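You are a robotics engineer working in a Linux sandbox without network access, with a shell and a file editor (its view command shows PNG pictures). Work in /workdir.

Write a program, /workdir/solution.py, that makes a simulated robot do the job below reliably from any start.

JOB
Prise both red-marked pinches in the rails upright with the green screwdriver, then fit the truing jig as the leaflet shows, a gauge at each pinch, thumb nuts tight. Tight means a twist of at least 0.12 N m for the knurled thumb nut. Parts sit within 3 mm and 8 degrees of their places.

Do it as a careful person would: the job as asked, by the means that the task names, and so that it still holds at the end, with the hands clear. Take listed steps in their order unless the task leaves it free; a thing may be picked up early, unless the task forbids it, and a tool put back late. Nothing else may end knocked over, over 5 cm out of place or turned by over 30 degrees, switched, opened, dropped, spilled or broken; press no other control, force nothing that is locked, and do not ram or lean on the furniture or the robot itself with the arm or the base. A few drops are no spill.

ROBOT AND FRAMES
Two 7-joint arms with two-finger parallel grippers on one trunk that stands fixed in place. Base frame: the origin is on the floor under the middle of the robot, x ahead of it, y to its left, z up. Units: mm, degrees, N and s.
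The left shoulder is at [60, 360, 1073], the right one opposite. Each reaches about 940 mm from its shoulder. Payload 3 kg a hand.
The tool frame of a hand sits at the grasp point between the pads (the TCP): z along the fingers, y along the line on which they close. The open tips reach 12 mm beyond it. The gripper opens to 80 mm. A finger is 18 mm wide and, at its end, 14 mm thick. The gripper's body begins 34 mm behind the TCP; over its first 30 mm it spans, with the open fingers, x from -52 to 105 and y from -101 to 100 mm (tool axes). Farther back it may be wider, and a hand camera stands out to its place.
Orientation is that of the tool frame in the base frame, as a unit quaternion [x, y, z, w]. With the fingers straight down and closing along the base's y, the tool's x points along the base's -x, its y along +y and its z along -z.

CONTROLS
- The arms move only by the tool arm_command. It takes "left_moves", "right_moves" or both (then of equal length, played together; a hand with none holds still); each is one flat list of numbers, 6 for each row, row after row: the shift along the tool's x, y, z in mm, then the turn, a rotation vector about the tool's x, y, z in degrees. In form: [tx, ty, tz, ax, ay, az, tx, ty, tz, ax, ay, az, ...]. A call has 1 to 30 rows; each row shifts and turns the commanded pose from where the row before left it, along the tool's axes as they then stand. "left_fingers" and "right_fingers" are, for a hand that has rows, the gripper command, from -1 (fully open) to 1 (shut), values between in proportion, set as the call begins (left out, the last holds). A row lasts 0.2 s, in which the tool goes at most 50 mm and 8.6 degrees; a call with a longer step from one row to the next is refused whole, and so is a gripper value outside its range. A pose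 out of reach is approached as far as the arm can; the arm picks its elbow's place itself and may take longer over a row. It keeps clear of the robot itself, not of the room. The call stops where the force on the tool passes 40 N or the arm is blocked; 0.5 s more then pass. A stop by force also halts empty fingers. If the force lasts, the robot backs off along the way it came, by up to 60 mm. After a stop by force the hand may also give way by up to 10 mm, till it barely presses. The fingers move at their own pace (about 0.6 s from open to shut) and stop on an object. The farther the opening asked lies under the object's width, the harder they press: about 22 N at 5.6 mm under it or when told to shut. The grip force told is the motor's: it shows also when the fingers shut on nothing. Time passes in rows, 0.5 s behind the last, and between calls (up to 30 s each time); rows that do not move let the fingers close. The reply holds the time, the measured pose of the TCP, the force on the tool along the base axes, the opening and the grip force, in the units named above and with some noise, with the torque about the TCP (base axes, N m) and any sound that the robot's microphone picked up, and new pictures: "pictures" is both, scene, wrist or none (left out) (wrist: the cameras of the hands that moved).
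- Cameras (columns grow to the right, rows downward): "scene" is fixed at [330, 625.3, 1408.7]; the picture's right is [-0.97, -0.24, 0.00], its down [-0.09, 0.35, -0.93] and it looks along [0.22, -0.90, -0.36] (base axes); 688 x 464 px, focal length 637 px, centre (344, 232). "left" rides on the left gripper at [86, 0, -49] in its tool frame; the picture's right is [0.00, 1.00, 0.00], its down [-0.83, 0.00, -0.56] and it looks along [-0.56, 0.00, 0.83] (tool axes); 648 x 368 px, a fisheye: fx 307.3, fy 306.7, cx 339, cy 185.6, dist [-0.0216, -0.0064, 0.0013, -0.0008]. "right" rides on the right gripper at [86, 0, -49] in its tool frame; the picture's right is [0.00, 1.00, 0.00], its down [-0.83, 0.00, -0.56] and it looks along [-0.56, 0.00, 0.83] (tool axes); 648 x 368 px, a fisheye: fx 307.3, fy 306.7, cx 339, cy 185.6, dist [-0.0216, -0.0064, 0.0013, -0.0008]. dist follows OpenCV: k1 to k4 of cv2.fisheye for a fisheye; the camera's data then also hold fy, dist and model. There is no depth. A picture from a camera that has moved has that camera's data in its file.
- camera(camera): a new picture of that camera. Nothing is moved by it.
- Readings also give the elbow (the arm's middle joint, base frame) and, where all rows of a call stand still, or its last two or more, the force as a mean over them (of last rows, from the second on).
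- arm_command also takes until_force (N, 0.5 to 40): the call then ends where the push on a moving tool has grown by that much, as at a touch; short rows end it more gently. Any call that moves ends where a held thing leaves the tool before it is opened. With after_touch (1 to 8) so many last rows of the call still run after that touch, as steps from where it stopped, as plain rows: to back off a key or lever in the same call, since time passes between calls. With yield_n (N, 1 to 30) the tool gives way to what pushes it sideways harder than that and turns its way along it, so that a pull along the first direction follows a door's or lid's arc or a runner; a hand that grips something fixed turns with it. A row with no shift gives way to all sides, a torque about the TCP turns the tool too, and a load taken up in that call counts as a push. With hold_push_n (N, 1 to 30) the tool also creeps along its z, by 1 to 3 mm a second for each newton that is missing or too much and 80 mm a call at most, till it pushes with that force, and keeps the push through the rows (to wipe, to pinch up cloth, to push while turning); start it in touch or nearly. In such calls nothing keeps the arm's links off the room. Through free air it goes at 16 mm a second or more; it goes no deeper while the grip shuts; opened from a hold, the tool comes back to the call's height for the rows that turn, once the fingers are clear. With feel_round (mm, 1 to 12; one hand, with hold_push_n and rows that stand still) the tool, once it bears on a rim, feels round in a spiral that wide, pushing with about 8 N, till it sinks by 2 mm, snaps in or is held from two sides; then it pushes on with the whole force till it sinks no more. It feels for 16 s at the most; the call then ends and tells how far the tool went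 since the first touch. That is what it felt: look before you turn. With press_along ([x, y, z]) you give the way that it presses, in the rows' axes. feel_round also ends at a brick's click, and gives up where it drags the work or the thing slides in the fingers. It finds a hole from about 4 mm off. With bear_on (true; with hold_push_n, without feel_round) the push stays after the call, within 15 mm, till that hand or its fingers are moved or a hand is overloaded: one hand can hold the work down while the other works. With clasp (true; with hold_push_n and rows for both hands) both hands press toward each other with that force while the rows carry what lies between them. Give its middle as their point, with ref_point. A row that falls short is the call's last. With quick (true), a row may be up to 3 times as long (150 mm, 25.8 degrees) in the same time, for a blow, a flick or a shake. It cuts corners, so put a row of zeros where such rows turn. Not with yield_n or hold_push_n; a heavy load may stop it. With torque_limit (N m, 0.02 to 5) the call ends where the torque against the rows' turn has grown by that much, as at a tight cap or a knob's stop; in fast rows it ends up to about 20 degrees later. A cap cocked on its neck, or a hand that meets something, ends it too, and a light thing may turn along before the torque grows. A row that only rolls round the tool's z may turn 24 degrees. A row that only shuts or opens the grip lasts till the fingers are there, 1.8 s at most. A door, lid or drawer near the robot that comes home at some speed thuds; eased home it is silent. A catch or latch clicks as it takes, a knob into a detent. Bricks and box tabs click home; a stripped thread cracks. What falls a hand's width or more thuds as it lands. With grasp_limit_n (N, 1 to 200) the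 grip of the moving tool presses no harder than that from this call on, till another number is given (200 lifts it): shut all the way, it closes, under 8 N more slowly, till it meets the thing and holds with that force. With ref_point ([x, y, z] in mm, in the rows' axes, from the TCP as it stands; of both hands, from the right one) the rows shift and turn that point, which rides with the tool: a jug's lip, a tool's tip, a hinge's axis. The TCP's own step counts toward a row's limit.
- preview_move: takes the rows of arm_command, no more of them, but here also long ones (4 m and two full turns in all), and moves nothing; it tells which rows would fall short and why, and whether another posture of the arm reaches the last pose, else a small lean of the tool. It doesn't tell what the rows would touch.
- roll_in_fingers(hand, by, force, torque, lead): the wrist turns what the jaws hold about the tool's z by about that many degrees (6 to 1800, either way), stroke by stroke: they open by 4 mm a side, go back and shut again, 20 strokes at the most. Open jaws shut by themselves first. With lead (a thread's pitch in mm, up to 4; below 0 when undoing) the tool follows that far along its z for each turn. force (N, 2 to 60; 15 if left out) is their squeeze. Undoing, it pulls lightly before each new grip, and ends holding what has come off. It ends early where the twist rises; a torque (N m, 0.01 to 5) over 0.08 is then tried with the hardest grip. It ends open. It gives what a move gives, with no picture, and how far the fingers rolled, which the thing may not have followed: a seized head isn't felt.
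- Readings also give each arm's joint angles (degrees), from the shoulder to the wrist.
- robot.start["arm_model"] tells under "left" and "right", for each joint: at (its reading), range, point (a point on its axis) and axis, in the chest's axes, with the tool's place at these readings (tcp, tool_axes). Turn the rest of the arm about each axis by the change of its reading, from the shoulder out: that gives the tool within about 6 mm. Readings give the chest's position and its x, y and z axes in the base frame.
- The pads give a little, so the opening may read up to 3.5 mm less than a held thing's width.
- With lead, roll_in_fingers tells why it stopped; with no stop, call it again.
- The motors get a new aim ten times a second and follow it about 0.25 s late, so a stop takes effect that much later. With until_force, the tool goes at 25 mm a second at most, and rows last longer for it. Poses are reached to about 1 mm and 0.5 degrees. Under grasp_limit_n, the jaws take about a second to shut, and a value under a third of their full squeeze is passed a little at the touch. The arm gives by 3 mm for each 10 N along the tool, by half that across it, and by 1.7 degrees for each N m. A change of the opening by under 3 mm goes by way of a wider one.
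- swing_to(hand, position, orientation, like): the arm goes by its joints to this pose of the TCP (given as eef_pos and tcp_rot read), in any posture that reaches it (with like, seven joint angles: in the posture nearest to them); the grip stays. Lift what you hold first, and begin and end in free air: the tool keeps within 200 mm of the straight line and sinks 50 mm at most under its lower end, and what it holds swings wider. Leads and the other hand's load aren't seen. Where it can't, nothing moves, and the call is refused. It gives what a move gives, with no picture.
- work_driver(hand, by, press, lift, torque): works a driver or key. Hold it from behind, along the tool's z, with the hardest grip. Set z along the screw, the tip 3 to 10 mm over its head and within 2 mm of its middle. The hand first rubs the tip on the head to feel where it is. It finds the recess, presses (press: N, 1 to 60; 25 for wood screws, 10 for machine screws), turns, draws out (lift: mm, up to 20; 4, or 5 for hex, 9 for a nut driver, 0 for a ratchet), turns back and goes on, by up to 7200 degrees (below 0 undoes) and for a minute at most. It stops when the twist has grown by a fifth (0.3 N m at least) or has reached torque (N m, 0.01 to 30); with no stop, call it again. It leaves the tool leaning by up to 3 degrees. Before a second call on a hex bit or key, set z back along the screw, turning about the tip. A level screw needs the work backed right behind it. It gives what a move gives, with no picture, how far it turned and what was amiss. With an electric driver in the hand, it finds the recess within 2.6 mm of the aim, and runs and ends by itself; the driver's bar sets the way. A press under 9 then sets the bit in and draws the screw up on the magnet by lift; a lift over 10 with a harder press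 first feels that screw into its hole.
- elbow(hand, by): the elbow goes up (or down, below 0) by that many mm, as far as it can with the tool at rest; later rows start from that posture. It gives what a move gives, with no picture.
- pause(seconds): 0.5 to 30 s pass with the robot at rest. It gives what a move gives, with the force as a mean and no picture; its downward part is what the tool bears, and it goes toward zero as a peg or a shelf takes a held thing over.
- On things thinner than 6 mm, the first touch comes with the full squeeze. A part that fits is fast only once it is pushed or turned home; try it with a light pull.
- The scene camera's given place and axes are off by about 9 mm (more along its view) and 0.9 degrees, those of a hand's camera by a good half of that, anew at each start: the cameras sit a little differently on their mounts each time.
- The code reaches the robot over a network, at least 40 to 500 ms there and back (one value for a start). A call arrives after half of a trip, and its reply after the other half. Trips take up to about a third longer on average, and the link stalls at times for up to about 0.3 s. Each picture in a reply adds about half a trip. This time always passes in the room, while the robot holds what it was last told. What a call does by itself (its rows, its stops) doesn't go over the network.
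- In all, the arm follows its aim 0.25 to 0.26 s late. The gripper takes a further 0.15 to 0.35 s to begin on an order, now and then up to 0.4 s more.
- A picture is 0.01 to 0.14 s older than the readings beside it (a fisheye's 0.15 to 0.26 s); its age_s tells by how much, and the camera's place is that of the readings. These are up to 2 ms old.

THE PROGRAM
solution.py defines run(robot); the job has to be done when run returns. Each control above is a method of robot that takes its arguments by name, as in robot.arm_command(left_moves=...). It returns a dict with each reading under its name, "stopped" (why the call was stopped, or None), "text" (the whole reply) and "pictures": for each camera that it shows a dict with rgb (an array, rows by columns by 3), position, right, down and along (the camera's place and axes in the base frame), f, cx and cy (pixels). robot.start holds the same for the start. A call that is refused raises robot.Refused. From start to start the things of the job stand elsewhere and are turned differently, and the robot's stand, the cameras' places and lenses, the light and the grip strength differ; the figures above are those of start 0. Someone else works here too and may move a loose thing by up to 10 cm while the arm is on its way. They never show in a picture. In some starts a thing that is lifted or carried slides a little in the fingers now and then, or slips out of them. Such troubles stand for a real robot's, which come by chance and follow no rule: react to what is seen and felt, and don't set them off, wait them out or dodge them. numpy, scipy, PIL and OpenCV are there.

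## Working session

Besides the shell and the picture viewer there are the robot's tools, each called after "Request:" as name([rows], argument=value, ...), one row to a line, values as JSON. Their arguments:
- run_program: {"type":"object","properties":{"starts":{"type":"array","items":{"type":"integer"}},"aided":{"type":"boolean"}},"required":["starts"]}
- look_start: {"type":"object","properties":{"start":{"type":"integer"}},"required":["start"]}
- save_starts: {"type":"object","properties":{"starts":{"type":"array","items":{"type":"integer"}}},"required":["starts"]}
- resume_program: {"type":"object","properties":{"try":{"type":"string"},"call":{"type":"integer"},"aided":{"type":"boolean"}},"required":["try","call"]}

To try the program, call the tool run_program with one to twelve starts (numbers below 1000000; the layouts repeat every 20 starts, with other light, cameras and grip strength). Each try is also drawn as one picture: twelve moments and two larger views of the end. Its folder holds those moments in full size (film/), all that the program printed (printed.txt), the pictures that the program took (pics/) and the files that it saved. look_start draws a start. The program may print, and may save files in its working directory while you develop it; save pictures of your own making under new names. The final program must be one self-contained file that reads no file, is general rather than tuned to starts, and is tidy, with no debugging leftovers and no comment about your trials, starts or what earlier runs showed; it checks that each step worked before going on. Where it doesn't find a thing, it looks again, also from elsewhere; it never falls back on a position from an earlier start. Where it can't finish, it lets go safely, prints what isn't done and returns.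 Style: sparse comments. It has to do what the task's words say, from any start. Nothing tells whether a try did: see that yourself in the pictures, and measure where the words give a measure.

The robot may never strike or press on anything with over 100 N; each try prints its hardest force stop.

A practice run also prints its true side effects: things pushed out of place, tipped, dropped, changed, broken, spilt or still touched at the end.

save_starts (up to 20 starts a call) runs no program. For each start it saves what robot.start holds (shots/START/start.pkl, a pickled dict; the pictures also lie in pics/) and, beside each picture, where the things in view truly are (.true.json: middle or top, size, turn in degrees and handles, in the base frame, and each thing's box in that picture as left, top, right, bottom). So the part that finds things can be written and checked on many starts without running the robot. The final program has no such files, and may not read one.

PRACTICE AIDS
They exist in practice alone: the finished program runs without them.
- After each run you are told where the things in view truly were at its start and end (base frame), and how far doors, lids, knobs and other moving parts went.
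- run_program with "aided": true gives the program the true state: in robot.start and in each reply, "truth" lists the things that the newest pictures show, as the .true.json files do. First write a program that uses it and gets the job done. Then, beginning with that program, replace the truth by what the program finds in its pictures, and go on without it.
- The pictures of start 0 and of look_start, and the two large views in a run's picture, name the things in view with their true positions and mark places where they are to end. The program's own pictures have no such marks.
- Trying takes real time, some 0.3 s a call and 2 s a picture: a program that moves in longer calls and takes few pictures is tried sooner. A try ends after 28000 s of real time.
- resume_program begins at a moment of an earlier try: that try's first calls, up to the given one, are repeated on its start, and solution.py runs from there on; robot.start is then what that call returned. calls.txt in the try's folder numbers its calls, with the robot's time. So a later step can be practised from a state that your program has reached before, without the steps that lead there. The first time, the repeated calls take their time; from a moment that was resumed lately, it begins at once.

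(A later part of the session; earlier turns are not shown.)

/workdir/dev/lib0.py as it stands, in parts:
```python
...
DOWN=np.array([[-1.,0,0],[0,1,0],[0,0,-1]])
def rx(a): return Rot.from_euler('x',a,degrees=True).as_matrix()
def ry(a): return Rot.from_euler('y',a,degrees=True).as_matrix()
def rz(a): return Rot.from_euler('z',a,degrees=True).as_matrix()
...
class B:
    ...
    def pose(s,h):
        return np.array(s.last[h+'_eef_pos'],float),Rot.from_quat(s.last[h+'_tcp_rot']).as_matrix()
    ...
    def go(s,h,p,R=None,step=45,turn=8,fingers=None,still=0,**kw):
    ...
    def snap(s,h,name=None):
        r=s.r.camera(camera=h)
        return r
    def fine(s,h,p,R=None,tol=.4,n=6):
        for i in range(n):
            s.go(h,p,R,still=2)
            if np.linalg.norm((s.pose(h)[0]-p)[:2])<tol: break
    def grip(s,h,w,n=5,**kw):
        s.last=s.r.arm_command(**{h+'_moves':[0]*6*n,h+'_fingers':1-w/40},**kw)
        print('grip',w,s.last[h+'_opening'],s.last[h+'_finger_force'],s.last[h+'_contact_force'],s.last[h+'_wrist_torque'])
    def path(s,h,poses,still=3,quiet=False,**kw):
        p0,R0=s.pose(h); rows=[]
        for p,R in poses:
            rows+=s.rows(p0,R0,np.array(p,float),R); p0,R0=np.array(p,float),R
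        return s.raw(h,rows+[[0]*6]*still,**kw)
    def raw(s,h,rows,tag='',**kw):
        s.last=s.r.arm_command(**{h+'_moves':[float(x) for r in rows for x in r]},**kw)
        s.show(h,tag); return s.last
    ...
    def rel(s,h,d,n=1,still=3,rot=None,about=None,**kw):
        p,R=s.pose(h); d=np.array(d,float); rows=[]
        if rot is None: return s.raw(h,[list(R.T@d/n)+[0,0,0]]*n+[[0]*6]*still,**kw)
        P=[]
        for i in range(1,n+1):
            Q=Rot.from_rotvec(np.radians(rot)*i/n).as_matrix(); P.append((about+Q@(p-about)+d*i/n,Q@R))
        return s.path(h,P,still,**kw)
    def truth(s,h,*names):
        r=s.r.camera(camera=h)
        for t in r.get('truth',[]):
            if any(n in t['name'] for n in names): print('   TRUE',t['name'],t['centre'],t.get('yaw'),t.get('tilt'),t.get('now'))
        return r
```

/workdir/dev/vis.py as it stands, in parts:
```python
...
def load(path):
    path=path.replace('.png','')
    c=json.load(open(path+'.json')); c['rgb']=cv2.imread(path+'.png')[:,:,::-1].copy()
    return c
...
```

View /workdir/v/a.png

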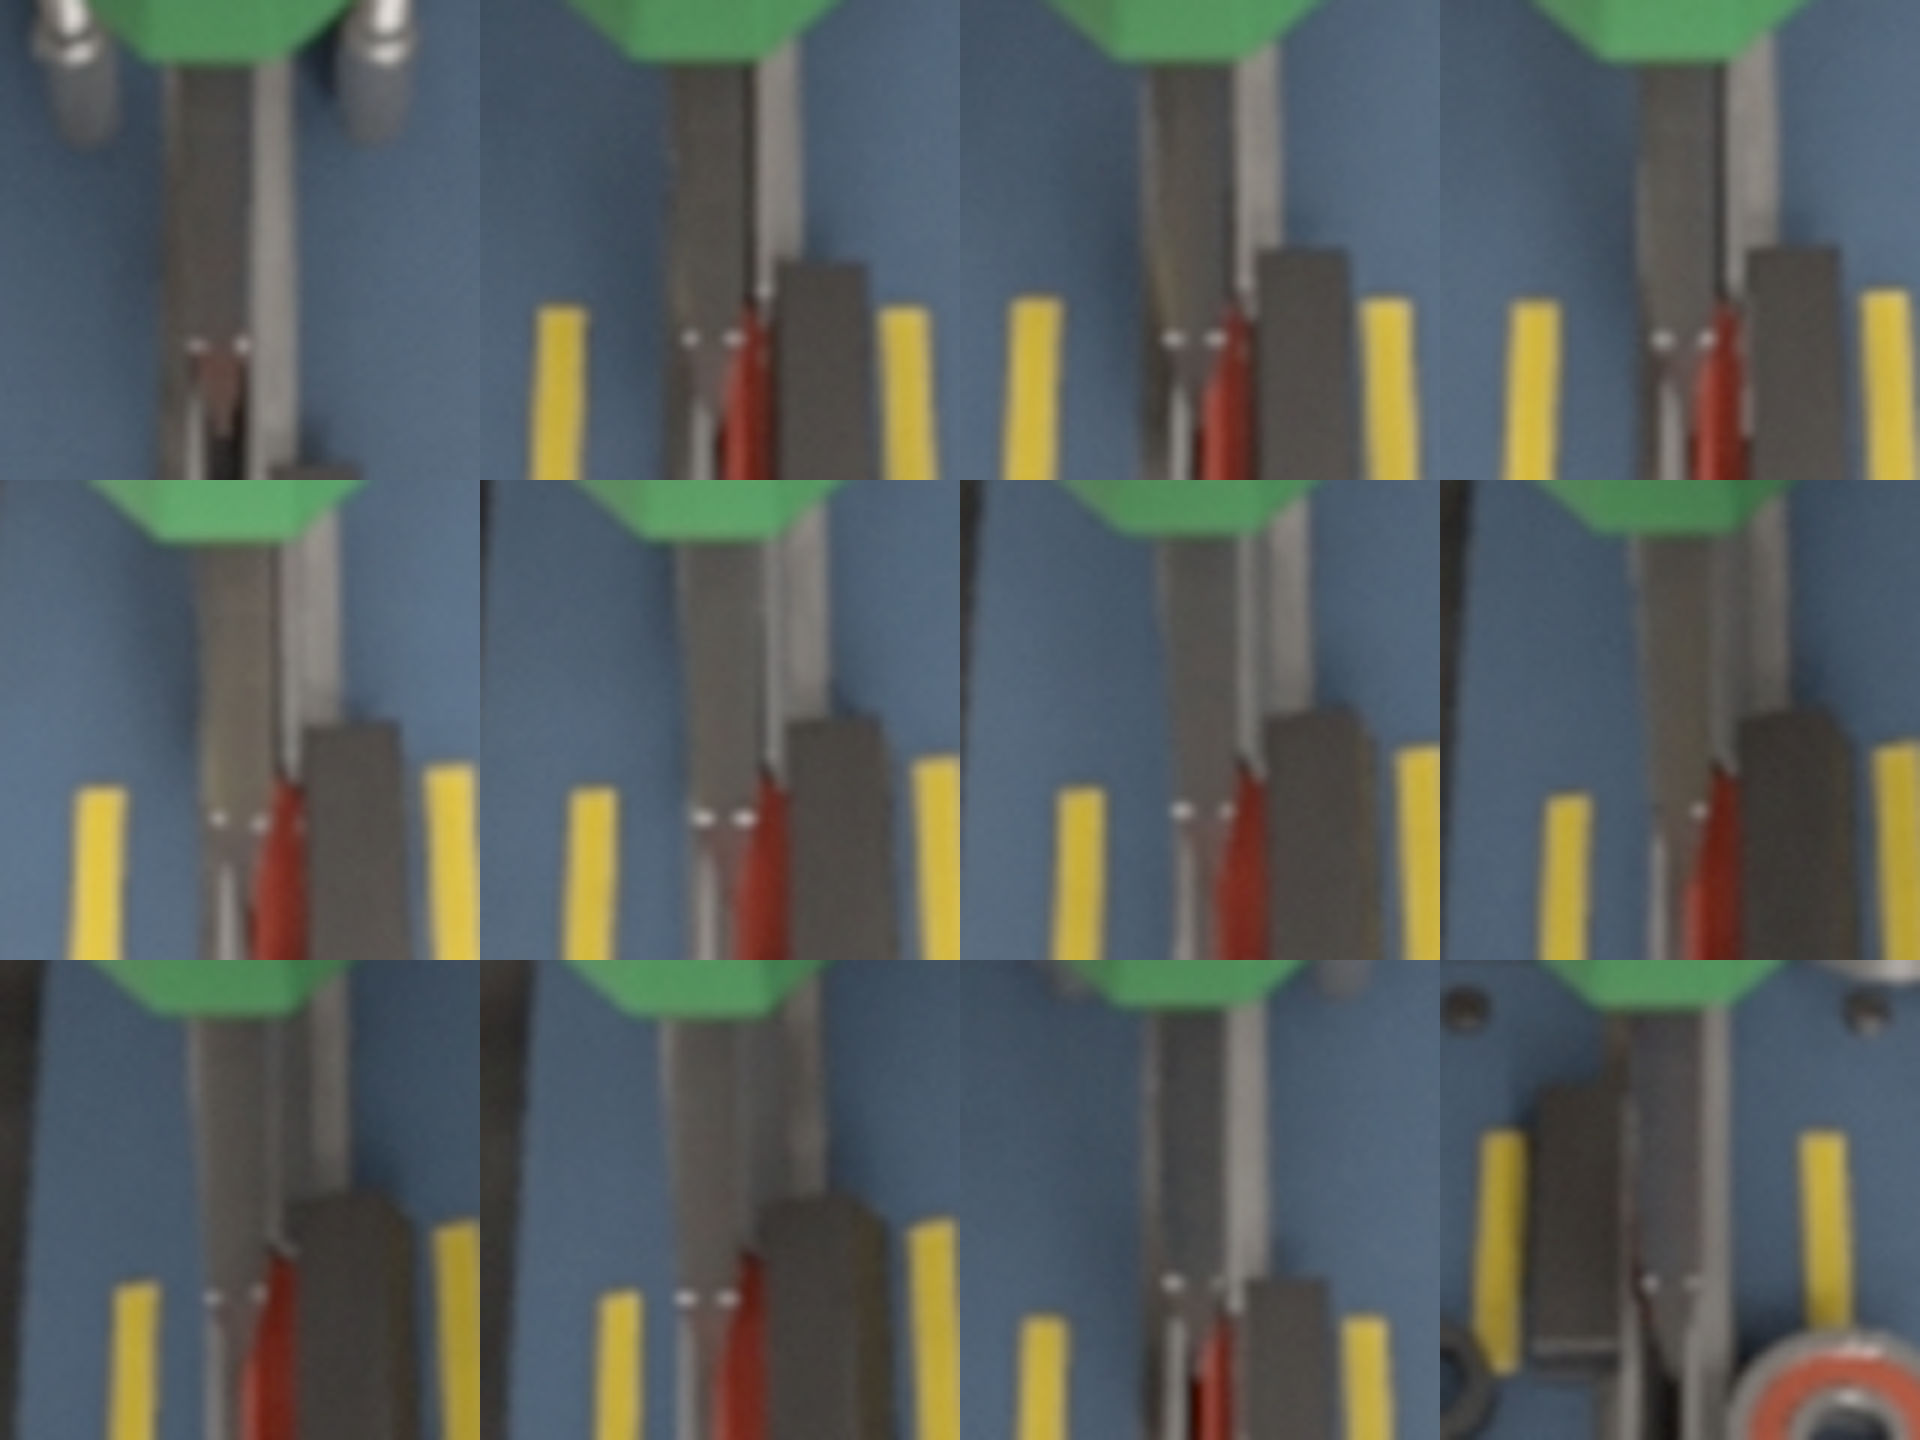

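```bash
cd /workdir; sed -n 10,26p runs/006_start0/calls.txt; cat dev/lib0.py > solution.py; cat >> solution.py <<'E'
def run(robot):
    b=B(robot)
    h='left'
    R=DOWN
    b.go(h,[620,225,1230],R,still=3)
    b.fine(h,[620,225,1185],R)
    b.go(h,[620,225,1150],R,step=15,still=2)
    b.grip(h,0)
    L=b.pose(h)[0][2]-968
    b.rel(h,[0,0,120],6)
    R=rz(-90)@DOWN
    for s,y in((1,85),(-1,-85)):
        b.go(h,[590,y-27*s,1000+L+50],R,still=3)
        b.fine(h,[590,y-27*s,995+L],R,tol=.7)
        b.rel(h,[0,0,-9],3,until_force=4,tag='down')
        b.rel(h,[4*s,0,0],2,tag='side')
        b.rel(h,[0,27*s,0],6,tag='slide')
        b.rel(h,[-2.5*s,0,-5],2,tag='deep')
        for f in (10,20,28):
            b.raw(h,[[0]*6]*8,hold_push_n=f,tag='push%d'%f)
            b.truth(h,'pinched')
        for i in range(6):
            b.raw(h,[[0,0,0,0,0,-4]]*2+[[0]*6]*3,hold_push_n=20,tag='twist')
            r=b.truth(h,'pinched')
        b.raw(h,[[0,0,0,0,0,8]]*6+[[0]*6]*3,tag='back')
        b.rel(h,[0,0,30],3)
        b.truth(h,'pinched','screw')
        b.go(h,[590,y,1000+L+50],R,still=3)
E
```

```text
10 15.4 s arm_command
11 19.0 s arm_command
12 20.4 s arm_command
13 21.8 s arm_command
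14 21.8 s camera
15 23.6 s arm_command
16 25.0 s arm_command
17 26.4 s arm_command
18 27.8 s arm_command
19 29.1 s arm_command
20 31.5 s arm_command
21 31.6 s camera
22 33.8 s arm_command
23 33.8 s camera
24 35.5 s arm_command
25 35.5 s camera
26 37.1 s arm_command
```

Request:
run_program(starts=[0], aided=true)

```text
start 0: the program ran to its end; ended at 85 s after 67 calls; force stops 0; side effects: rail driver is still touched; picture: runs/007_start0/film.png
truly, at the start (base frame, mm): groove gauge middle [630.0, -203.0, 979.0], turned -90.0 degrees; groove gauge middle [630.0, -273.0, 979.0], turned -90.0 degrees; spacer middle [507.0, -335.0, 964.0], turned -8.0 degrees; spacer middle [622.0, -327.0, 964.0], turned -18.0 degrees; ball roller middle [564.0, -50.0, 979.0], turned -6.0 degrees; ball roller middle [552.0, -149.0, 973.0], turned -148.0 degrees; spacer middle [624.0, -61.0, 976.0], turned -53.0 degrees; spacer middle [492.0, -183.0, 983.0], turned 177.0 degrees; roller bridge middle [500.0, 1.0, 964.0], turned 147.0 degrees; knurled thumb nut middle [470.0, -235.0, 971.0], turned -50.0 degrees; knurled thumb nut middle [547.0, -338.0, 967.0], turned -14.0 degrees; green flat screwdriver middle [620.0, 225.0, 1070.0], turned 47.0 degrees; near pinched rail middle [588.0, 85.0, 982.0], turned to 18.0 degrees (shut -2.0, open 24.0); far pinched rail middle [592.0, -85.0, 982.0], turned to 18.0 degrees (shut -2.0, open 24.0); jig parts board middle [568.0, -238.0, 972.0], turned -90.0 degrees; jig leaflet middle [785.0, -20.0, 1093.0], turned -90.0 degrees
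truly, at the end (base frame, mm): groove gauge middle [630.0, -203.0, 979.0], turned -90.0 degrees; groove gauge middle [630.0, -273.0, 979.0], turned -90.0 degrees; spacer middle [507.0, -335.0, 964.0], turned -8.0 degrees; spacer middle [622.0, -327.0, 964.0], turned -18.0 degrees; ball roller middle [564.0, -50.0, 979.0], turned -6.0 degrees; ball roller middle [552.0, -149.0, 973.0], turned -148.0 degrees; spacer middle [624.0, -61.0, 976.0], turned -53.0 degrees; spacer middle [492.0, -183.0, 983.0], turned 177.0 degrees; roller bridge middle [500.0, 1.0, 964.0], turned 147.0 degrees; knurled thumb nut middle [470.0, -235.0, 971.0], turned -50.0 degrees; knurled thumb nut middle [547.0, -338.0, 967.0], turned -14.0 degrees; green flat screwdriver middle [591.0, -87.0, 1161.0], turned -93.0 degrees; far pinched rail middle [592.0, -85.0, 982.0], turned to 17.1 degrees (shut -2.0, open 24.0); jig leaflet middle [785.0, -20.0, 1093.0], turned -90.0 degrees; near pinched rail middle [588.0, 85.0, 982.0], turned to 17.1 degrees (shut -2.0, open 24.0); jig parts board middle [568.0, -238.0, 972.0], turned -90.0 degrees
truly, parts that move: near pinched rail turns from -2 (shut) to 24 (open) degrees: 18 at the start, 17.1 to 18 on the way, 17.1 at the end; far pinched rail turns from -2 (shut) to 24 (open) degrees: 18 at the start, 17.1 to 18 on the way, 17.1 at the end; top tool cabinet drawer slides from 0 (shut) to 375 (open) mm: 0 at the start, 0 to 0 on the way, 0 at the end
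8.4  -85.4 1161.6] tilt [-0.2 -0.3] F [0.2, 0.5, 7.7] T [0.09, 0.1, 0.01] o 27.8 []
   TRUE far pinched rail [592.0, -85.0, 982.0] None None 18.0
   TRUE near pinched rail [588.0, 85.0, 982.0] None None 17.1
push20 [ 588.7  -85.7 1151.9] tilt [ 0.1 -0.4] F [0.0, 1.6, 18.0] T [0.09, 0.18, 0.03] o 27.8 []
   TRUE far pinched rail [592.0, -85.0, 982.0] None None 18.0
   TRUE near pinched rail [588.0, 85.0, 982.0] None None 17.1
push28 [ 588.7  -85.8 1148.4] tilt [-0.  -0.6] F [-1.5, 0.5, 26.5] T [0.1, 0.29, 0.0] o 27.8 []
   TRUE far pinched rail [592.0, -85.0, 982.0] None None 17.9
   TRUE near pinched rail [588.0, 85.0, 982.0] None None 17.1
twist [ 589.2  -85.6 1148.1] tilt [ 0.  -0.8] F [-0.5, -1.1, 18.2] T [-0.15, 0.11, -0.68] o 28.0 []
   TRUE far pinched rail [592.0, -85.0, 982.0] None None 17.8
   TRUE near pinched rail [588.0, 85.0, 982.0] None None 17.1
twist [ 588.5  -85.8 1147.9] tilt [ 0.1 -0.6] F [-1.9, -1.0, 17.4] T [0.02, 0.27, -0.52] o 29.1 []
   TRUE far pinched rail [592.0, -85.0, 982.0] None None 17.8
   TRUE near pinched rail [588.0, 85.0, 982.0] None None 17.1
twist [ 588.5  -85.5 1147.9] tilt [-0.2 -0.4] F [-1.8, 0.3, 20.2] T [0.05, 0.33, -0.5] o 29.8 []
   TRUE far pinched rail [592.0, -85.0, 982.0] None None 17.7
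   TRUE near pinched rail [588.0, 85.0, 982.0] None None 17.1
twist [ 588.2  -85.7 1147.7] tilt [-0.1 -0.4] F [-2.1, 0.0, 18.6] T [0.09, 0.39, -0.39] o 29.2 []
   TRUE far pinched rail [592.0, -85.0, 982.0] None None 17.6
   TRUE near pinched rail [588.0, 85.0, 982.0] None None 17.1
twist [ 588.5  -85.4 1147.6] tilt [-0.3 -0.4] F [-1.4, 0.6, 18.9] T [0.01, 0.37, -0.29] o 28.4 []
   TRUE far pinched rail [592.0, -85.0, 982.0] None None 17.5
   TRUE near pinched rail [588.0, 85.0, 982.0] None None 17.1
twist [ 588.8  -85.7 1147.4] tilt [-0.3 -0.5] F [-2.0, 1.1, 17.8] T [0.06, 0.35, -0.43] o 27.5 []
   TRUE far pinched rail [592.0, -85.0, 982.0] None None 17.5
   TRUE near pinched rail [588.0, 85.0, 982.0] None None 17.1
back [ 588.5  -85.8 1147.1] tilt [-0.2 -0.8] F [-1.1, -1.4, 17.4] T [-0.2, 0.22, 0.19] o 27.9 []
 [ 589.2  -84.9 1165.9] tilt [-0.1 -0.2] F [0.1, 0.1, -1.9] T [-0.02, -0.02, 0.0] o 27.5 []
   TRUE green flat screwdriver [589.0, -87.0, 1097.0] -94.0 90 None
   TRUE far pinched rail [592.0, -85.0, 982.0] None None 17.1
   TRUE near pinched rail [588.0, 85.0, 982.0] None None 17.1
left go [ 590.   -85.  1231.6] err [ 0.7 -0.2 -1.1] rot err [ 0.2  0.  -0.1] F [-0.2, 0.0, -0.5] T [-0.03, 0.01, 0.02] open 27.5 t 85.1
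```

```bash
cd /workdir; d=$(ls -d runs/* | tail -1); echo $d; grep -v "^left go" $d/printed.txt| cut -c1-250 | head -38
```

```text
runs/007_start0
grip 0 27.4 22.0 [0.7, -0.2, 0.7] [0.02, 0.02, 0.01]
 [ 618.3  226.4 1268.4] tilt [0. 0.] F [-0.4, 0.3, -1.8] T [-0.01, -0.04, 0.01] o 27.4 []
down [ 590.6   57.1 1167.3] tilt [-0.1 -0.1] F [0.0, -0.3, -1.8] T [-0.02, 0.0, 0.0] o 27.4 []
side [ 594.1   58.  1167. ] tilt [-0.2 -0. ] F [-1.1, 0.5, -0.8] T [0.0, 0.28, 0.0] o 27.4 []
slide [ 593.4   84.3 1167.5] tilt [0.2 0.1] F [-0.2, 0.0, -0.1] T [0.01, 0.04, 0.02] o 27.4 []
deep [ 591.6   84.3 1162.4] tilt [0.4 0.1] F [1.5, 0.7, 0.8] T [0.07, -0.19, -0.01] o 27.4 []
push10 [ 591.2   84.3 1161.4] tilt [ 0.4 -0.1] F [-0.1, 0.0, 7.4] T [0.08, 0.0, -0.03] o 27.4 []
   TRUE near pinched rail [588.0, 85.0, 982.0] None None 18.0
   TRUE far pinched rail [592.0, -85.0, 982.0] None None 18.0
push20 [ 590.9   84.  1160.3] tilt [ 0.6 -0.2] F [-0.8, 0.9, 18.7] T [0.08, 0.09, -0.03] o 27.4 []
   TRUE near pinched rail [588.0, 85.0, 982.0] None None 18.0
   TRUE far pinched rail [592.0, -85.0, 982.0] None None 18.0
push28 [ 590.4   83.6 1152.6] tilt [ 0.7 -0.2] F [-0.7, -0.1, 22.1] T [0.05, 0.1, -0.02] o 27.4 []
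   TRUE near pinched rail [588.0, 85.0, 982.0] None None 17.9
   TRUE far pinched rail [592.0, -85.0, 982.0] None None 18.0
twist [ 590.5   82.8 1150.9] tilt [ 0.6 -0. ] F [0.2, 0.5, 17.8] T [0.01, 0.0, -0.4] o 28.3 []
   TRUE near pinched rail [588.0, 85.0, 982.0] None None 17.8
   TRUE far pinched rail [592.0, -85.0, 982.0] None None 18.0
twist [ 590.5   82.9 1148.6] tilt [ 0.6 -0. ] F [-0.9, 0.4, 17.9] T [0.07, -0.05, -0.28] o 29.5 []
   TRUE near pinched rail [588.0, 85.0, 982.0] None None 17.8
   TRUE far pinched rail [592.0, -85.0, 982.0] None None 18.0
twist [ 590.7   82.9 1147.8] tilt [0.7 0.1] F [0.0, 0.5, 18.6] T [0.06, 0.03, -0.49] o 29.8 []
   TRUE near pinched rail [588.0, 85.0, 982.0] None None 17.7
   TRUE far pinched rail [592.0, -85.0, 982.0] None None 18.0
twist [ 590.7   83.2 1147.7] tilt [ 0.9 -0.2] F [0.3, -0.6, 17.7] T [-0.05, -0.12, -0.35] o 29.8 []
   TRUE near pinched rail [588.0, 85.0, 982.0] None None 17.6
   TRUE far pinched rail [592.0, -85.0, 982.0] None None 18.0
twist [ 591.4   83.5 1147.5] tilt [ 1.  -0.5] F [0.6, -0.8, 18.1] T [-0.06, -0.21, -0.21] o 28.6 []
   TRUE near pinched rail [588.0, 85.0, 982.0] None None 17.6
   TRUE far pinched rail [592.0, -85.0, 982.0] None None 18.0
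twist [ 591.5   83.3 1147.4] tilt [ 1.1 -0.3] F [1.4, -0.7, 18.0] T [-0.04, -0.21, -0.44] o 27.4 []
   TRUE near pinched rail [588.0, 85.0, 982.0] None None 17.5
   TRUE far pinched rail [592.0, -85.0, 982.0] None None 18.0
back [ 591.2   83.  1147.1] tilt [ 0.4 -0.2] F [-2.0, -1.1, 17.9] T [0.01, 0.06, 0.14] o 27.9 []
 [ 590.8   84.8 1166.2] tilt [-0.1 -0.1] F [0.4, 0.1, -0.8] T [-0.03, -0.01, 0.01] o 27.8 []
   TRUE green flat screwdriver [591.0, 85.0, 1095.0] -71.0 90 None
   TRUE near pinched rail [588.0, 85.0, 982.0] None None 17.1
   TRUE far pinched rail [592.0, -85.0, 982.0] None None 18.0
```

```bash
cd /workdir; head -24 runs/007_start0/calls.txt | tr '\n' ';'; cat dev/lib0.py > solution.py; cat >> solution.py <<'E'
def run(robot):
    b=B(robot)
    h='left'
    R=DOWN
    b.go(h,[620,225,1230],R,still=3)
    b.fine(h,[620,225,1185],R)
    b.go(h,[620,225,1145],R,step=15,still=2)
    b.grip(h,0)
    L=b.pose(h)[0][2]-968
    b.rel(h,[0,0,120],6)
    R=rz(-90)@DOWN
    def tip():
        p,Q=b.pose(h); F=np.array(b.last[h+'_contact_force'])+[0,0,1.2]; T=np.array(b.last[h+'_wrist_torque'])
        t=p+Q[:,2]*L
        print('      tip',t.round(1),'moment',(T+np.cross(p-t,F)/1000).round(2),'axial',round(-F@Q[:,2],1))
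    for s,y in ((1,85),):
        b.go(h,[590,y-27*s,1000+L+50],R,still=3)
        b.fine(h,[590,y-27*s,995+L],R,tol=.7)
        b.rel(h,[0,0,-9],3,until_force=4,tag='down')
        b.rel(h,[4*s,0,0],2,tag='side')
        b.rel(h,[0,27*s,0],6,tag='slide')
        b.rel(h,[-1.5*s,0,-4],2,tag='deep')
        b.raw(h,[[0]*6]*6,hold_push_n=12,tag='push');tip()
        cur=0
        for a in (12,2,14,4,16,4,16,4,18,6,20,6,22,6,22,6):
            n=int(math.ceil(abs(a-cur)/2))
            b.raw(h,[[0,0,0,-s*(a-cur)/n,0,0]]*n+[[0]*6]*3,hold_push_n=12,ref_point=[0,0,L-3],tag='lean%d'%a);tip()
            if a<cur: b.truth(h,'near pinched')
            cur=a
        b.rel(h,[0,0,30],3)
        b.truth(h,'pinched','screw')
E
python3 -c "
import sys; sys.path.insert(0,'dev')
from lib0 import *
R=rz(-90)@DOWN; print(R, R@rx(-10)@[0,0,1])"
```

```text
1 2.2 s arm_command;2 3.4 s arm_command;3 4.6 s arm_command;4 5.7 s arm_command;5 7.3 s arm_command;6 9.5 s arm_command;7 11.9 s arm_command;8 15.5 s arm_command;9 16.9 s arm_command;10 18.7 s arm_command;11 20.4 s arm_command;12 22.8 s arm_command;13 24.4 s arm_command;14 26.6 s arm_command;15 26.6 s camera;16 28.8 s arm_command;17 28.9 s camera;18 31.1 s arm_command;19 31.2 s camera;20 32.8 s arm_command;21 32.9 s camera;22 34.5 s arm_command;23 34.5 s camera;24 36.1 s arm_command;[[-0.  1.  0.]
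 [ 1.  0.  0.]
 [ 0.  0. -1.]] [ 0.17364818  0.         -0.98480775]
```

Request:
run_program(starts=[0], aided=true)

```text
start 0: the program ran to its end; ended at 73 s after 44 calls; force stops 0; side effects: rail driver is still touched; picture: runs/008_start0/film.png
truly, at the start (base frame, mm): groove gauge middle [630.0, -203.0, 979.0], turned -90.0 degrees; groove gauge middle [630.0, -273.0, 979.0], turned -90.0 degrees; spacer middle [507.0, -335.0, 964.0], turned -8.0 degrees; spacer middle [622.0, -327.0, 964.0], turned -18.0 degrees; ball roller middle [564.0, -50.0, 979.0], turned -6.0 degrees; ball roller middle [552.0, -149.0, 973.0], turned -148.0 degrees; spacer middle [624.0, -61.0, 976.0], turned -53.0 degrees; spacer middle [492.0, -183.0, 983.0], turned 177.0 degrees; roller bridge middle [500.0, 1.0, 964.0], turned 147.0 degrees; knurled thumb nut middle [470.0, -235.0, 971.0], turned -50.0 degrees; knurled thumb nut middle [547.0, -338.0, 967.0], turned -14.0 degrees; green flat screwdriver middle [620.0, 225.0, 1070.0], turned 47.0 degrees; near pinched rail middle [588.0, 85.0, 982.0], turned to 18.0 degrees (shut -2.0, open 24.0); far pinched rail middle [592.0, -85.0, 982.0], turned to 18.0 degrees (shut -2.0, open 24.0); jig parts board middle [568.0, -238.0, 972.0], turned -90.0 degrees; jig leaflet middle [785.0, -20.0, 1093.0], turned -90.0 degrees
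truly, at the end (base frame, mm): groove gauge middle [630.0, -203.0, 979.0], turned -90.0 degrees; groove gauge middle [630.0, -273.0, 979.0], turned -90.0 degrees; spacer middle [507.0, -335.0, 964.0], turned -8.0 degrees; spacer middle [622.0, -327.0, 964.0], turned -18.0 degrees; ball roller middle [564.0, -50.0, 979.0], turned -6.0 degrees; ball roller middle [552.0, -149.0, 973.0], turned -148.0 degrees; spacer middle [624.0, -61.0, 976.0], turned -53.0 degrees; spacer middle [492.0, -183.0, 983.0], turned 177.0 degrees; roller bridge middle [500.0, 1.0, 964.0], turned 147.0 degrees; knurled thumb nut middle [470.0, -235.0, 971.0], turned -50.0 degrees; knurled thumb nut middle [547.0, -338.0, 967.0], turned -14.0 degrees; green flat screwdriver middle [582.0, 86.0, 1101.0], turned 3.0 degrees; near pinched rail middle [586.0, 85.0, 982.0], turned to -1.5 degrees (shut -2.0, open 24.0); far pinched rail middle [592.0, -85.0, 982.0], turned to 18.0 degrees (shut -2.0, open 24.0); jig leaflet middle [785.0, -20.0, 1093.0], turned -90.0 degrees; top tool cabinet drawer middle [571.0, -20.0, 872.0], slid to 0.0 (shut 0.0, open 375.0)
truly, parts that move: near pinched rail turns from -2 (shut) to 24 (open) degrees: 18 at the start, -1.5 to 18 on the way, -1.5 at the end; far pinched rail turns from -2 (shut) to 24 (open) degrees: 18 at the start, 18 to 18 on the way, 18 at the end; top tool cabinet drawer slides from 0 (shut) to 375 (open) mm: 0 at the start, 0 to 0 on the way, 0 at the end
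 moment [0.04 1.22 0.04] axial 12.1
lean4 [ 580.3   84.6 1150. ] tilt [ 4.  -0.3] F [-2.3, 1.0, 10.4] T [-0.04, 0.1, -0.04] o 28.0 []
      tip [592.9  83.6 972.6] moment [-0.21 -0.16 -0.05] axial 11.7
   TRUE near pinched rail [587.0, 85.0, 982.0] None None 6.1
lean16 [ 545.6   84.8 1144.3] tilt [16.2 -0.5] F [2.2, -0.1, 13.7] T [-0.03, 0.01, -0.07] o 28.0 []
      tip [595.9  83.3 973.8] moment [ 0.01  1.13 -0.07] axial 13.7
lean4 [ 579.7   84.1 1149.6] tilt [ 4. -0.] F [-0.4, 0.4, 12.3] T [0.01, 0.14, -0.03] o 28.0 []
      tip [592.3  84.1 972.2] moment [-0.06  0.24 -0.04] axial 13.5
   TRUE near pinched rail [586.0, 85.0, 982.0] None None 5.5
lean18 [ 539.7   84.5 1142. ] tilt [18.1 -0.3] F [2.8, -0.7, 12.7] T [0.01, 0.02, 0.0] o 28.0 []
      tip [595.8  83.5 973.3] moment [0.14 1.27 0.04] axial 12.3
lean6 [ 573.4   85.  1148.1] tilt [ 6.4 -0.3] F [-1.4, -0.4, 9.8] T [0.03, 0.17, 0.01] o 28.0 []
      tip [593.2  84.2 971.4] moment [0.11 0.14 0.02] axial 11.1
   TRUE near pinched rail [586.0, 85.0, 982.0] None None 3.3
lean20 [ 533.7   84.8 1139.4] tilt [20.  -0.4] F [1.8, -0.4, 13.8] T [-0.02, -0.03, -0.03] o 28.0 []
      tip [595.8  83.5 972.8] moment [ 0.07  1.2  -0.01] axial 13.4
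lean6 [ 574.1   84.7 1147.5] tilt [ 6.1 -0.2] F [-2.5, -0.1, 10.4] T [0.07, 0.1, 0.0] o 28.0 []
      tip [592.9  83.9 970.7] moment [ 0.1  -0.12  0.  ] axial 11.8
   TRUE near pinched rail [586.0, 85.0, 982.0] None None 1.1
lean22 [ 527.9   84.1 1136.6] tilt [22.  -0.3] F [1.0, -0.7, 13.7] T [0.01, -0.01, -0.01] o 28.0 []
      tip [596.2  83.3 972.4] moment [0.14 1.17 0.04] axial 13.4
lean6 [ 573.9   83.8 1146.6] tilt [ 6.3 -0. ] F [-2.6, -0.7, 11.5] T [-0.01, 0.11, -0.01] o 28.0 []
      tip [593.5  83.8 969.9] moment [ 0.11 -0.1   0.  ] axial 12.9
   TRUE near pinched rail [586.0, 85.0, 982.0] None None -1.3
lean22 [ 527.9   83.9 1135.6] tilt [22.2 -0.3] F [1.6, -0.3, 15.7] T [0.04, -0.05, -0.02] o 28.0 []
      tip [596.6  83.1 971.6] moment [ 0.1   1.37 -0.  ] axial 15.0
lean6 [ 574.8   83.6 1146. ] tilt [6.  0.2] F [-0.7, 0.4, 9.8] T [0.06, 0.18, 0.0] o 28.0 []
      tip [593.4  84.1 969.2] moment [-0.02  0.26 -0.01] axial 11.0
   TRUE near pinched rail [586.0, 85.0, 982.0] None None -1.5
 [ 575.    84.9 1170. ] tilt [5.9 0.2] F [-0.8, -0.1, -2.1] T [0.01, 0.01, 0.0] o 28.0 []
   TRUE green flat screwdriver [582.0, 86.0, 1101.0] 3.0 96 None
   TRUE near pinched rail [586.0, 85.0, 982.0] None None -1.5
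   TRUE far pinched rail [592.0, -85.0, 982.0] None None 18.0
```

```bash
cd /workdir; d=$(ls -d runs/* | tail -1); echo $d; grep -v "^left go" $d/printed.txt| cut -c1-250 | head -24
```

```text
runs/008_start0
grip 0 28.0 21.7 [0.6, -0.7, 0.0] [0.04, 0.01, -0.01]
 [ 620.6  223.9 1266.1] tilt [0. 0.] F [-0.2, 0.2, -1.3] T [-0.01, -0.01, -0.02] o 28.0 []
down [ 590.2   57.7 1164.5] tilt [-0.1  0.2] F [0.1, -0.3, -1.2] T [-0.02, -0.03, -0.01] o 28.0 []
side [ 593.9   58.  1164.2] tilt [-0.3  0. ] F [-1.6, 0.3, -1.4] T [0.08, 0.3, -0.01] o 28.0 []
slide [ 593.8   84.9 1163.3] tilt [-0.1 -0.1] F [-0.2, -0.1, -0.9] T [-0.02, 0.19, 0.0] o 28.0 []
deep [ 592.4   84.8 1160.1] tilt [ 0.1 -0.1] F [-0.1, 0.4, -1.7] T [0.02, -0.01, -0.01] o 28.0 []
push [ 592.4   84.4 1157.2] tilt [ 0.2 -0.1] F [-1.7, 0.2, 11.6] T [0.11, 0.17, 0.04] o 28.0 []
      tip [593.2  84.1 979.4] moment [ 0.08 -0.12  0.04] axial 12.8
lean12 [ 556.5   84.3 1153. ] tilt [12.4 -0.3] F [1.8, -0.1, 13.1] T [-0.06, 0.03, 0.01] o 28.0 []
      tip [595.   83.2 979.4] moment [-0.03  0.89  0.01] axial 13.6
lean2 [ 585.    84.2 1154.6] tilt [ 2.4 -0. ] F [-2.1, 0.5, 10.1] T [0.05, 0.16, 0.03] o 28.0 []
      tip [592.5  84.2 977. ] moment [-0.04 -0.13  0.03] axial 11.4
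   TRUE near pinched rail [588.0, 85.0, 982.0] None None 16.2
lean14 [ 550.6   84.5 1149.5] tilt [14.4 -0.3] F [1.6, -0.6, 13.0] T [-0.01, 0.06, 0.03] o 28.0 []
      tip [595.2  83.7 977.4] moment [0.11 0.97 0.06] axial 13.3
lean4 [ 580.4   84.5 1150.8] tilt [ 3.9 -0.2] F [-2.2, 0.0, 9.4] T [0.03, 0.18, 0.02] o 28.0 []
      tip [592.5  84.  973.4] moment [ 0.04 -0.08  0.02] axial 10.7
   TRUE near pinched rail [587.0, 85.0, 982.0] None None 11.8
lean16 [ 545.3   84.2 1145.3] tilt [16.3 -0.1] F [2.8, -0.1, 12.2] T [0.02, 0.07, 0.04] o 28.0 []
      tip [595.8  83.9 974.8] moment [0.04 1.22 0.04] axial 12.1
lean4 [ 580.3   84.6 1150. ] tilt [ 4.  -0.3] F [-2.3, 1.0, 10.4] T [-0.04, 0.1, -0.04] o 28.0 []
      tip [592.9  83.6 972.6] moment [-0.21 -0.16 -0.05] axial 11.7
   TRUE near pinched rail [587.0, 85.0, 982.0] None None 6.1
lean16 [ 545.6   84.8 1144.3] tilt [16.2 -0.5] F [2.2, -0.1, 13.7] T [-0.03, 0.01, -0.07] o 28.0 []
```

```bash
cd /workdir; cat > dev/ik.py <<'E'
import sys; sys.path.insert(0,'/workdir/dev')
from lib0 import *
from scipy.optimize import least_squares
M=pickle.load(open('/workdir/shots/0/start.pkl','rb'))['arm_model']
def fk(h,q):
    m=M[h]; R=np.eye(3); t=np.zeros(3)
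    for a,p,d in zip(m['axis'],m['point'],np.radians(q-np.array(m['at']))):
        Q=Rot.from_rotvec(np.array(a)*d).as_matrix(); p=np.array(p)
        t=R@(p-Q@p)+t; R=R@Q
    return R@m['tcp']+t+[0,0,1073], R@np.array(m['tool_axes']).T
def ik(h,p,R,q0=None):
    m=M[h]; lo,hi=np.array(m['range']).T; lo=lo+3; hi=hi-3; lo[3]=25
    q0=np.array(m['at']) if q0 is None else q0
    def r(q):
        a,A=fk(h,q); return np.r_[a-p,np.degrees(Rot.from_matrix(R.T@A).as_rotvec())*5,(q-q0)*.003]
    s=least_squares(r,q0,bounds=(lo,hi)); return s.x,np.linalg.norm(s.fun[:6])
if __name__=='__main__':
    print(ik('left',np.array([617,-85,1160.]),ry(10)@rz(-90)@DOWN))
    for phi in (0,20,30,40,50):
        for x0,y0 in ((590,0),(590,-100),(440,0)):
            out=[]
            for y,lean in ((85,-23),(-85,23)):
                R=ry(lean)@rz(-90)@ry(-phi)@DOWN; p=np.array([x0,y0+y,973])+ry(lean)@[0,0,170]
                q,e=ik('left',p,R); out.append((q.round(0),round(e,1)))
            q,e=ik('left',np.array([x0+30,y0+225,1260]),ry(-phi)@DOWN)
            print(phi,x0,y0,*out,round(e,1))
E
python3 dev/ik.py
```

```text
(array([ 34.06975524,  50.67207687,   8.48632305,  26.77553945,  -0.15861463, 110.40819683, -50.12623422]), np.float64(1.335618500360795))
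0 590 0 (array([ 33., -13.,  -0., 130., -18.,  44., -46.]), np.float64(0.0)) (array([ 27.,  55.,  18.,  27.,  -0., 112., -50.]), np.float64(46.2)) 0.0
0 590 -100 (array([ 31.,  -2.,  11., 118., -20.,  49., -37.]), np.float64(0.0)) (array([ 32.,  57.,  20.,  27.,  -0., 104., -44.]), np.float64(88.6)) 0.0
0 440 0 (array([ 47., -34.,  -0., 148., -21.,  52., -32.]), np.float64(0.0)) (array([ 24.,  28.,  22.,  72.,   6.,  98., -45.]), np.float64(0.0)) 0.0
20 590 0 (array([ 45., -17., -15., 138.,   5.,  29., -68.]), np.float64(0.0)) (array([ 19.,  58.,  36.,  27.,   0., 104., -46.]), np.float64(4.6)) 0.0
20 590 -100 (array([ 36.,  -6.,   3., 128.,   5.,  28., -59.]), np.float64(0.0)) (array([ 25.,  60.,  35.,  27.,   0.,  94., -41.]), np.float64(42.8)) 0.0
20 440 0 (array([ 56., -42., -15., 157., -17.,  34., -41.]), np.float64(0.0)) (array([ 19.,  16.,  20.,  92.,  25.,  79., -54.]), np.float64(0.0)) 0.0
30 590 0 (array([ 57., -19., -27., 140.,  19.,  24., -82.]), np.float64(0.0)) (array([ 13.,  44.,  27.,  55.,  19.,  86., -52.]), np.float64(0.0)) 0.0
30 590 -100 (array([ 40.,  -7.,  -1., 131.,  27.,  23., -79.]), np.float64(0.0)) (array([ 22.,  62.,  42.,  27.,   0.,  89., -41.]), np.float64(19.6)) 0.0
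30 440 0 (array([ 63., -45., -26., 161., -17.,  26., -45.]), np.float64(0.0)) (array([ 20.,  12.,  17.,  99.,  36.,  71., -60.]), np.float64(0.0)) 0.0
40 590 0 (array([  48.,  -17.,  -18.,  139.,   48.,   27., -108.]), np.float64(0.0)) (array([  8.,  37.,  28.,  68.,  30.,  75., -58.]), np.float64(0.0)) 0.0
40 590 -100 (array([  38.,   -7.,    1.,  131.,   53.,   23., -103.]), np.float64(0.0)) (array([ 21.,  56.,  30.,  39.,  20.,  80., -46.]), np.float64(0.0)) 0.0
40 440 0 (array([ 71., -50., -38., 164., -22.,  19., -47.]), np.float64(0.0)) (array([ 21.,   9.,  14., 106.,  48.,  65., -68.]), np.float64(0.0)) 0.0
50 590 0 (array([  32.,  -15.,   -7.,  138.,   69.,   37., -127.]), np.float64(0.0)) (array([  6.,  33.,  27.,  78.,  42.,  67., -66.]), np.float64(0.0)) 0.0
50 590 -100 (array([  31.,   -7.,    5.,  130.,   74.,   29., -123.]), np.float64(0.0)) (array([ 14.,  47.,  34.,  60.,  30.,  64., -55.]), np.float64(0.0)) 0.0
50 440 0 (array([ 79., -56., -52., 166., -29.,  13., -48.]), np.float64(0.0)) (array([ 22.,   7.,  12., 111.,  60.,  61., -76.]), np.float64(0.0)) 0.0
```

```bash
cd /workdir; cat dev/lib0.py > solution.py; cat >> solution.py <<'E'
def run(robot):
    b=B(robot)
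    h='left'
    x0,y0=[(t['pivot'][0]+4,t['pivot'][1]-85) for t in robot.start['truth'] if 'near pinched' in t['name']][0]
    phi=45
    b.go('right',[350,-480,1300])
    G=ry(-phi)@DOWN
    st=np.array([x0+30,y0+225,0])
    b.go(h,st+[0,0,1260],G,still=3,fingers=0)
    b.fine(h,st+[-15,0,1185],G)
    b.go(h,st+[0,0,1148],G,step=15,still=2)
    b.grip(h,0); b.snap(h)
    home=b.pose(h)[0]
    L=home[2]-968; ax=G.T@[0,0,-1]
    b.rel(h,[0,0,120],6)
    R=rz(-90)@G
    def tip():
        p,Q=b.pose(h); F=np.array(b.last[h+'_contact_force'])+[0,0,1.2]; T=np.array(b.last[h+'_wrist_torque'])
        t=p+Q@ax*L
        print('      tip',(t-[x0,y0,972]).round(1),'moment',(T+np.cross(p-t,F)/1000).round(2),'axial',round(-F@Q@ax,1))
    for s,y in ((1,y0+85),(-1,y0-85)):
        b.go(h,[x0,y-27*s,1000+L+50],R,still=3)
        b.fine(h,[x0,y-27*s,995+L],R,tol=.7)
        b.snap(h)
        b.rel(h,[0,0,-27],9,until_force=3,tag='floor');tip()
        b.rel(h,[0,0,13],3,tag='up');tip()
        b.rel(h,[4*s,0,0],2,tag='side');tip()
        b.rel(h,[0,27*s,0],6,tag='slide');tip()
        b.rel(h,[-1.5*s,0,-4],2,tag='deep')
        b.raw(h,[[0]*6]*6,hold_push_n=11,press_along=list(ax),tag='push');tip()
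        cur=0
        for a in (14,3,17,5,22,0):
            n=int(math.ceil(abs(a-cur)/2))
            rv=R.T@[0,-s*(a-cur)/n,0]
            b.raw(h,[[0,0,0,*rv]]*n+[[0]*6]*3,ref_point=list(ax*(L-3)),tag='lean%d'%a,**(dict(hold_push_n=11,press_along=list(ax)) if a else {}));tip()
            if a<cur: b.truth(h,'pinched')
            cur=a
        b.rel(h,[-2*s,0,35],3)
        b.truth(h,'pinched','screw')
        b.go(h,[x0,y,1000+L+50],R,still=3)
    b.go(h,home+[0,-60,130],G,still=3)
    b.fine(h,home+[0,0,100],G)
    b.truth(h,'screw')
    b.rel(h,[0,0,-105],21,until_force=5,tag='in')
    b.grip(h,40)
    b.rel(h,[-50,0,60],3)
    b.truth(h,'screw')
    b.go(h,[450,100,1200],DOWN,still=3)
    b.go(h,[500,150,1000],DOWN,still=3,fingers=1)
    b.rel(h,[0,0,-40],20,until_force=2,tag='table')
    b.go(h,[500,150,1040],DOWN,still=3,fingers=0)
    for t in (20,30,40,-30,-45,-60):
        b.go(h,[520,170,1080],rz(-90)@ry(-t)@DOWN,still=3)
        b.rel(h,[0,0,-120],30,until_force=3,tag='table tilt %d'%t)
        b.rel(h,[0,0,60],3)
E
```

```text
(no output)
```

Request:
run_program(starts=[2], aided=true)

```text
start 2: the program crashed; ended at 155 s after 77 calls; force stops 0; side effects: none; picture: runs/009_start2/film.png
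truly, at the start (base frame, mm): groove gauge middle [617.0, -326.0, 979.0], turned -89.0 degrees; groove gauge middle [690.0, -422.0, 973.0], turned -43.0 degrees; spacer middle [509.0, -164.0, 964.0], turned 108.0 degrees; spacer middle [654.0, -128.0, 964.0], turned 114.0 degrees; ball roller middle [621.0, -30.0, 977.0], turned -61.0 degrees; ball roller middle [502.0, -66.0, 965.0], turned 26.0 degrees; spacer middle [461.0, -226.0, 964.0], turned -110.0 degrees; spacer middle [598.0, -439.0, 964.0], turned -25.0 degrees; roller bridge middle [507.0, 29.0, 964.0], turned -121.0 degrees; knurled thumb nut middle [562.0, -357.0, 986.0], turned 34.0 degrees; knurled thumb nut middle [578.0, -397.0, 986.0], turned -89.0 degrees; green flat screwdriver middle [620.0, 125.0, 1070.0], turned 47.0 degrees; near pinched rail middle [588.0, -15.0, 982.0], turned to 18.0 degrees (shut -2.0, open 24.0); jig parts board middle [556.0, -362.0, 972.0], turned -89.0 degrees; far pinched rail middle [592.0, -185.0, 982.0], turned to 18.0 degrees (shut -2.0, open 24.0); jig leaflet middle [784.0, -132.0, 1093.0], turned -91.0 degrees
truly, at the end (base frame, mm): groove gauge middle [617.0, -326.0, 979.0], turned -89.0 degrees; groove gauge middle [690.0, -422.0, 973.0], turned -43.0 degrees; spacer middle [509.0, -164.0, 964.0], turned 108.0 degrees; spacer middle [654.0, -128.0, 964.0], turned 114.0 degrees; ball roller middle [621.0, -30.0, 977.0], turned -61.0 degrees; ball roller middle [502.0, -66.0, 965.0], turned 26.0 degrees; spacer middle [461.0, -226.0, 964.0], turned -110.0 degrees; spacer middle [598.0, -439.0, 964.0], turned -25.0 degrees; roller bridge middle [507.0, 29.0, 964.0], turned -121.0 degrees; knurled thumb nut middle [562.0, -357.0, 986.0], turned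 34.0 degrees; knurled thumb nut middle [578.0, -397.0, 986.0], turned -89.0 degrees; near pinched rail middle [586.0, -15.0, 982.0], turned to 0.3 degrees (shut -2.0, open 24.0); green flat screwdriver middle [753.0, 161.0, 974.0], turned -171.0 degrees; top tool cabinet drawer middle [571.0, -120.0, 872.0], slid to 0.0 (shut 0.0, open 375.0); far pinched rail middle [592.0, -185.0, 982.0], turned to 18.0 degrees (shut -2.0, open 24.0); vice jaw middle [358.0, 500.0, 970.0], slid to 0.0 (shut 0.0, open 80.0)
truly, parts that move: near pinched rail turns from -2 (shut) to 24 (open) degrees: 18 at the start, 0.3 to 18 on the way, 0.3 at the end; far pinched rail turns from -2 (shut) to 24 (open) degrees: 18 at the start, 18 to 18 on the way, 18 at the end; top tool cabinet drawer slides from 0 (shut) to 375 (open) mm: 0 at the start, 0 to 0 on the way, 0 at the end; second tool cabinet drawer slides from 0 (shut) to 375 (open) mm: 0 at the start, 0 to 0 on the way, 0 at the end; vice jaw slides from 0 (shut) to 80 (open) mm: 0 at the start, 0 to 0 on the way, 0 at the end
1248.7] err [ 1.1 -1.   0.5] rot err [-0.2  0.2  0.2] F [-0.4, -0.5, -0.6] T [0.0, 0.0, -0.02] open 27.5 t 131.8
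   TRUE green flat screwdriver [620.0, 123.0, 1172.0] -169.0 90 None
in [ 622.2  122.6 1247.3] tilt [40.4  0.2] F [-0.6, 0.9, 0.7] T [-0.03, -0.06, 0.01] o 27.5 ["stopped in row 2 (left hand): the force on the tool changed by as much as was asked; the commanded pose now lies on the row's line, as far along as the tool got"]
grip 40 40.4 0.0 [-1.0, 0.0, 0.7] [-0.03, 0.0, 0.01]
 [ 573.5  124.5 1307.7] tilt [40.4  0.2] F [0.1, -1.1, 0.1] T [0.01, 0.05, 0.0] o 40.4 []
   TRUE green flat screwdriver [753.0, 161.0, 974.0] -171.0 90 None
left go [ 450.  100. 1200.] err [-2.9 -0.3 -2.7] rot err [0.2 0.  0.2] F [-0.1, -0.4, -0.8] T [-0.01, 0.02, 0.02] open 40.4 t 142.0
left go [ 500.  150. 1000.] err [ 0.3  0.4 -2.6] rot err [ 0.  -0.2 -0.1] F [0.0, 0.5, 0.2] T [-0.04, 0.01, 0.02] open 0.2 t 144.5
table [501.4 149.7 972.2] tilt [0.2 0. ] F [0.1, -0.6, -0.6] T [0.02, 0.02, 0.01] o 0.2 ["stopped in row 17 (left hand): the force on the tool changed by as much as was asked; the commanded pose now lies on the row's line, as far along as the tool got"]
left go [ 500.  150. 1040.] err [ 0.1 -2.   0.2] rot err [-0.1 -0.1 -0.1] F [-0.5, -0.2, -0.4] T [-0.02, -0.01, -0.02] open 40.1 t 150.8
left go [ 520.  170. 1080.] err [0.7 1.8 0. ] rot err [ 0.3 -0.   0. ] F [-0.2, 0.2, 0.8] T [-0.03, 0.0, -0.01] open 40.1 t 154.7
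Traceback (most recent call last):
  File "solution.py", line 123, in run
    b.rel(h,[0,0,-120],30,until_force=3,tag='table tilt %d'%t)
    ~~~~~^^^^^^^^^^^^^^^^^^^^^^^^^^^^^^^^^^^^^^^^^^^^^^^^^^^^^
  File "solution.py", line 60, in rel
    if rot is None: return s.raw(h,[list(R.T@d/n)+[0,0,0]]*n+[[0]*6]*still,**kw)
                           ~~~~~^^^^^^^^^^^^^^^^^^^^^^^^^^^^^^^^^^^^^^^^^^^^^^^^
  File "solution.py", line 52, in raw
    s.last=s.r.arm_command(**{h+'_moves':[float(x) for r in rows for x in r]},**kw)
           ~~~~~~~~~~~~~~~^^^^^^^^^^^^^^^^^^^^^^^^^^^^^^^^^^^^^^^^^^^^^^^^^^^^^^^^^
Refused: moves must be a list of 6 to 180 entries
```

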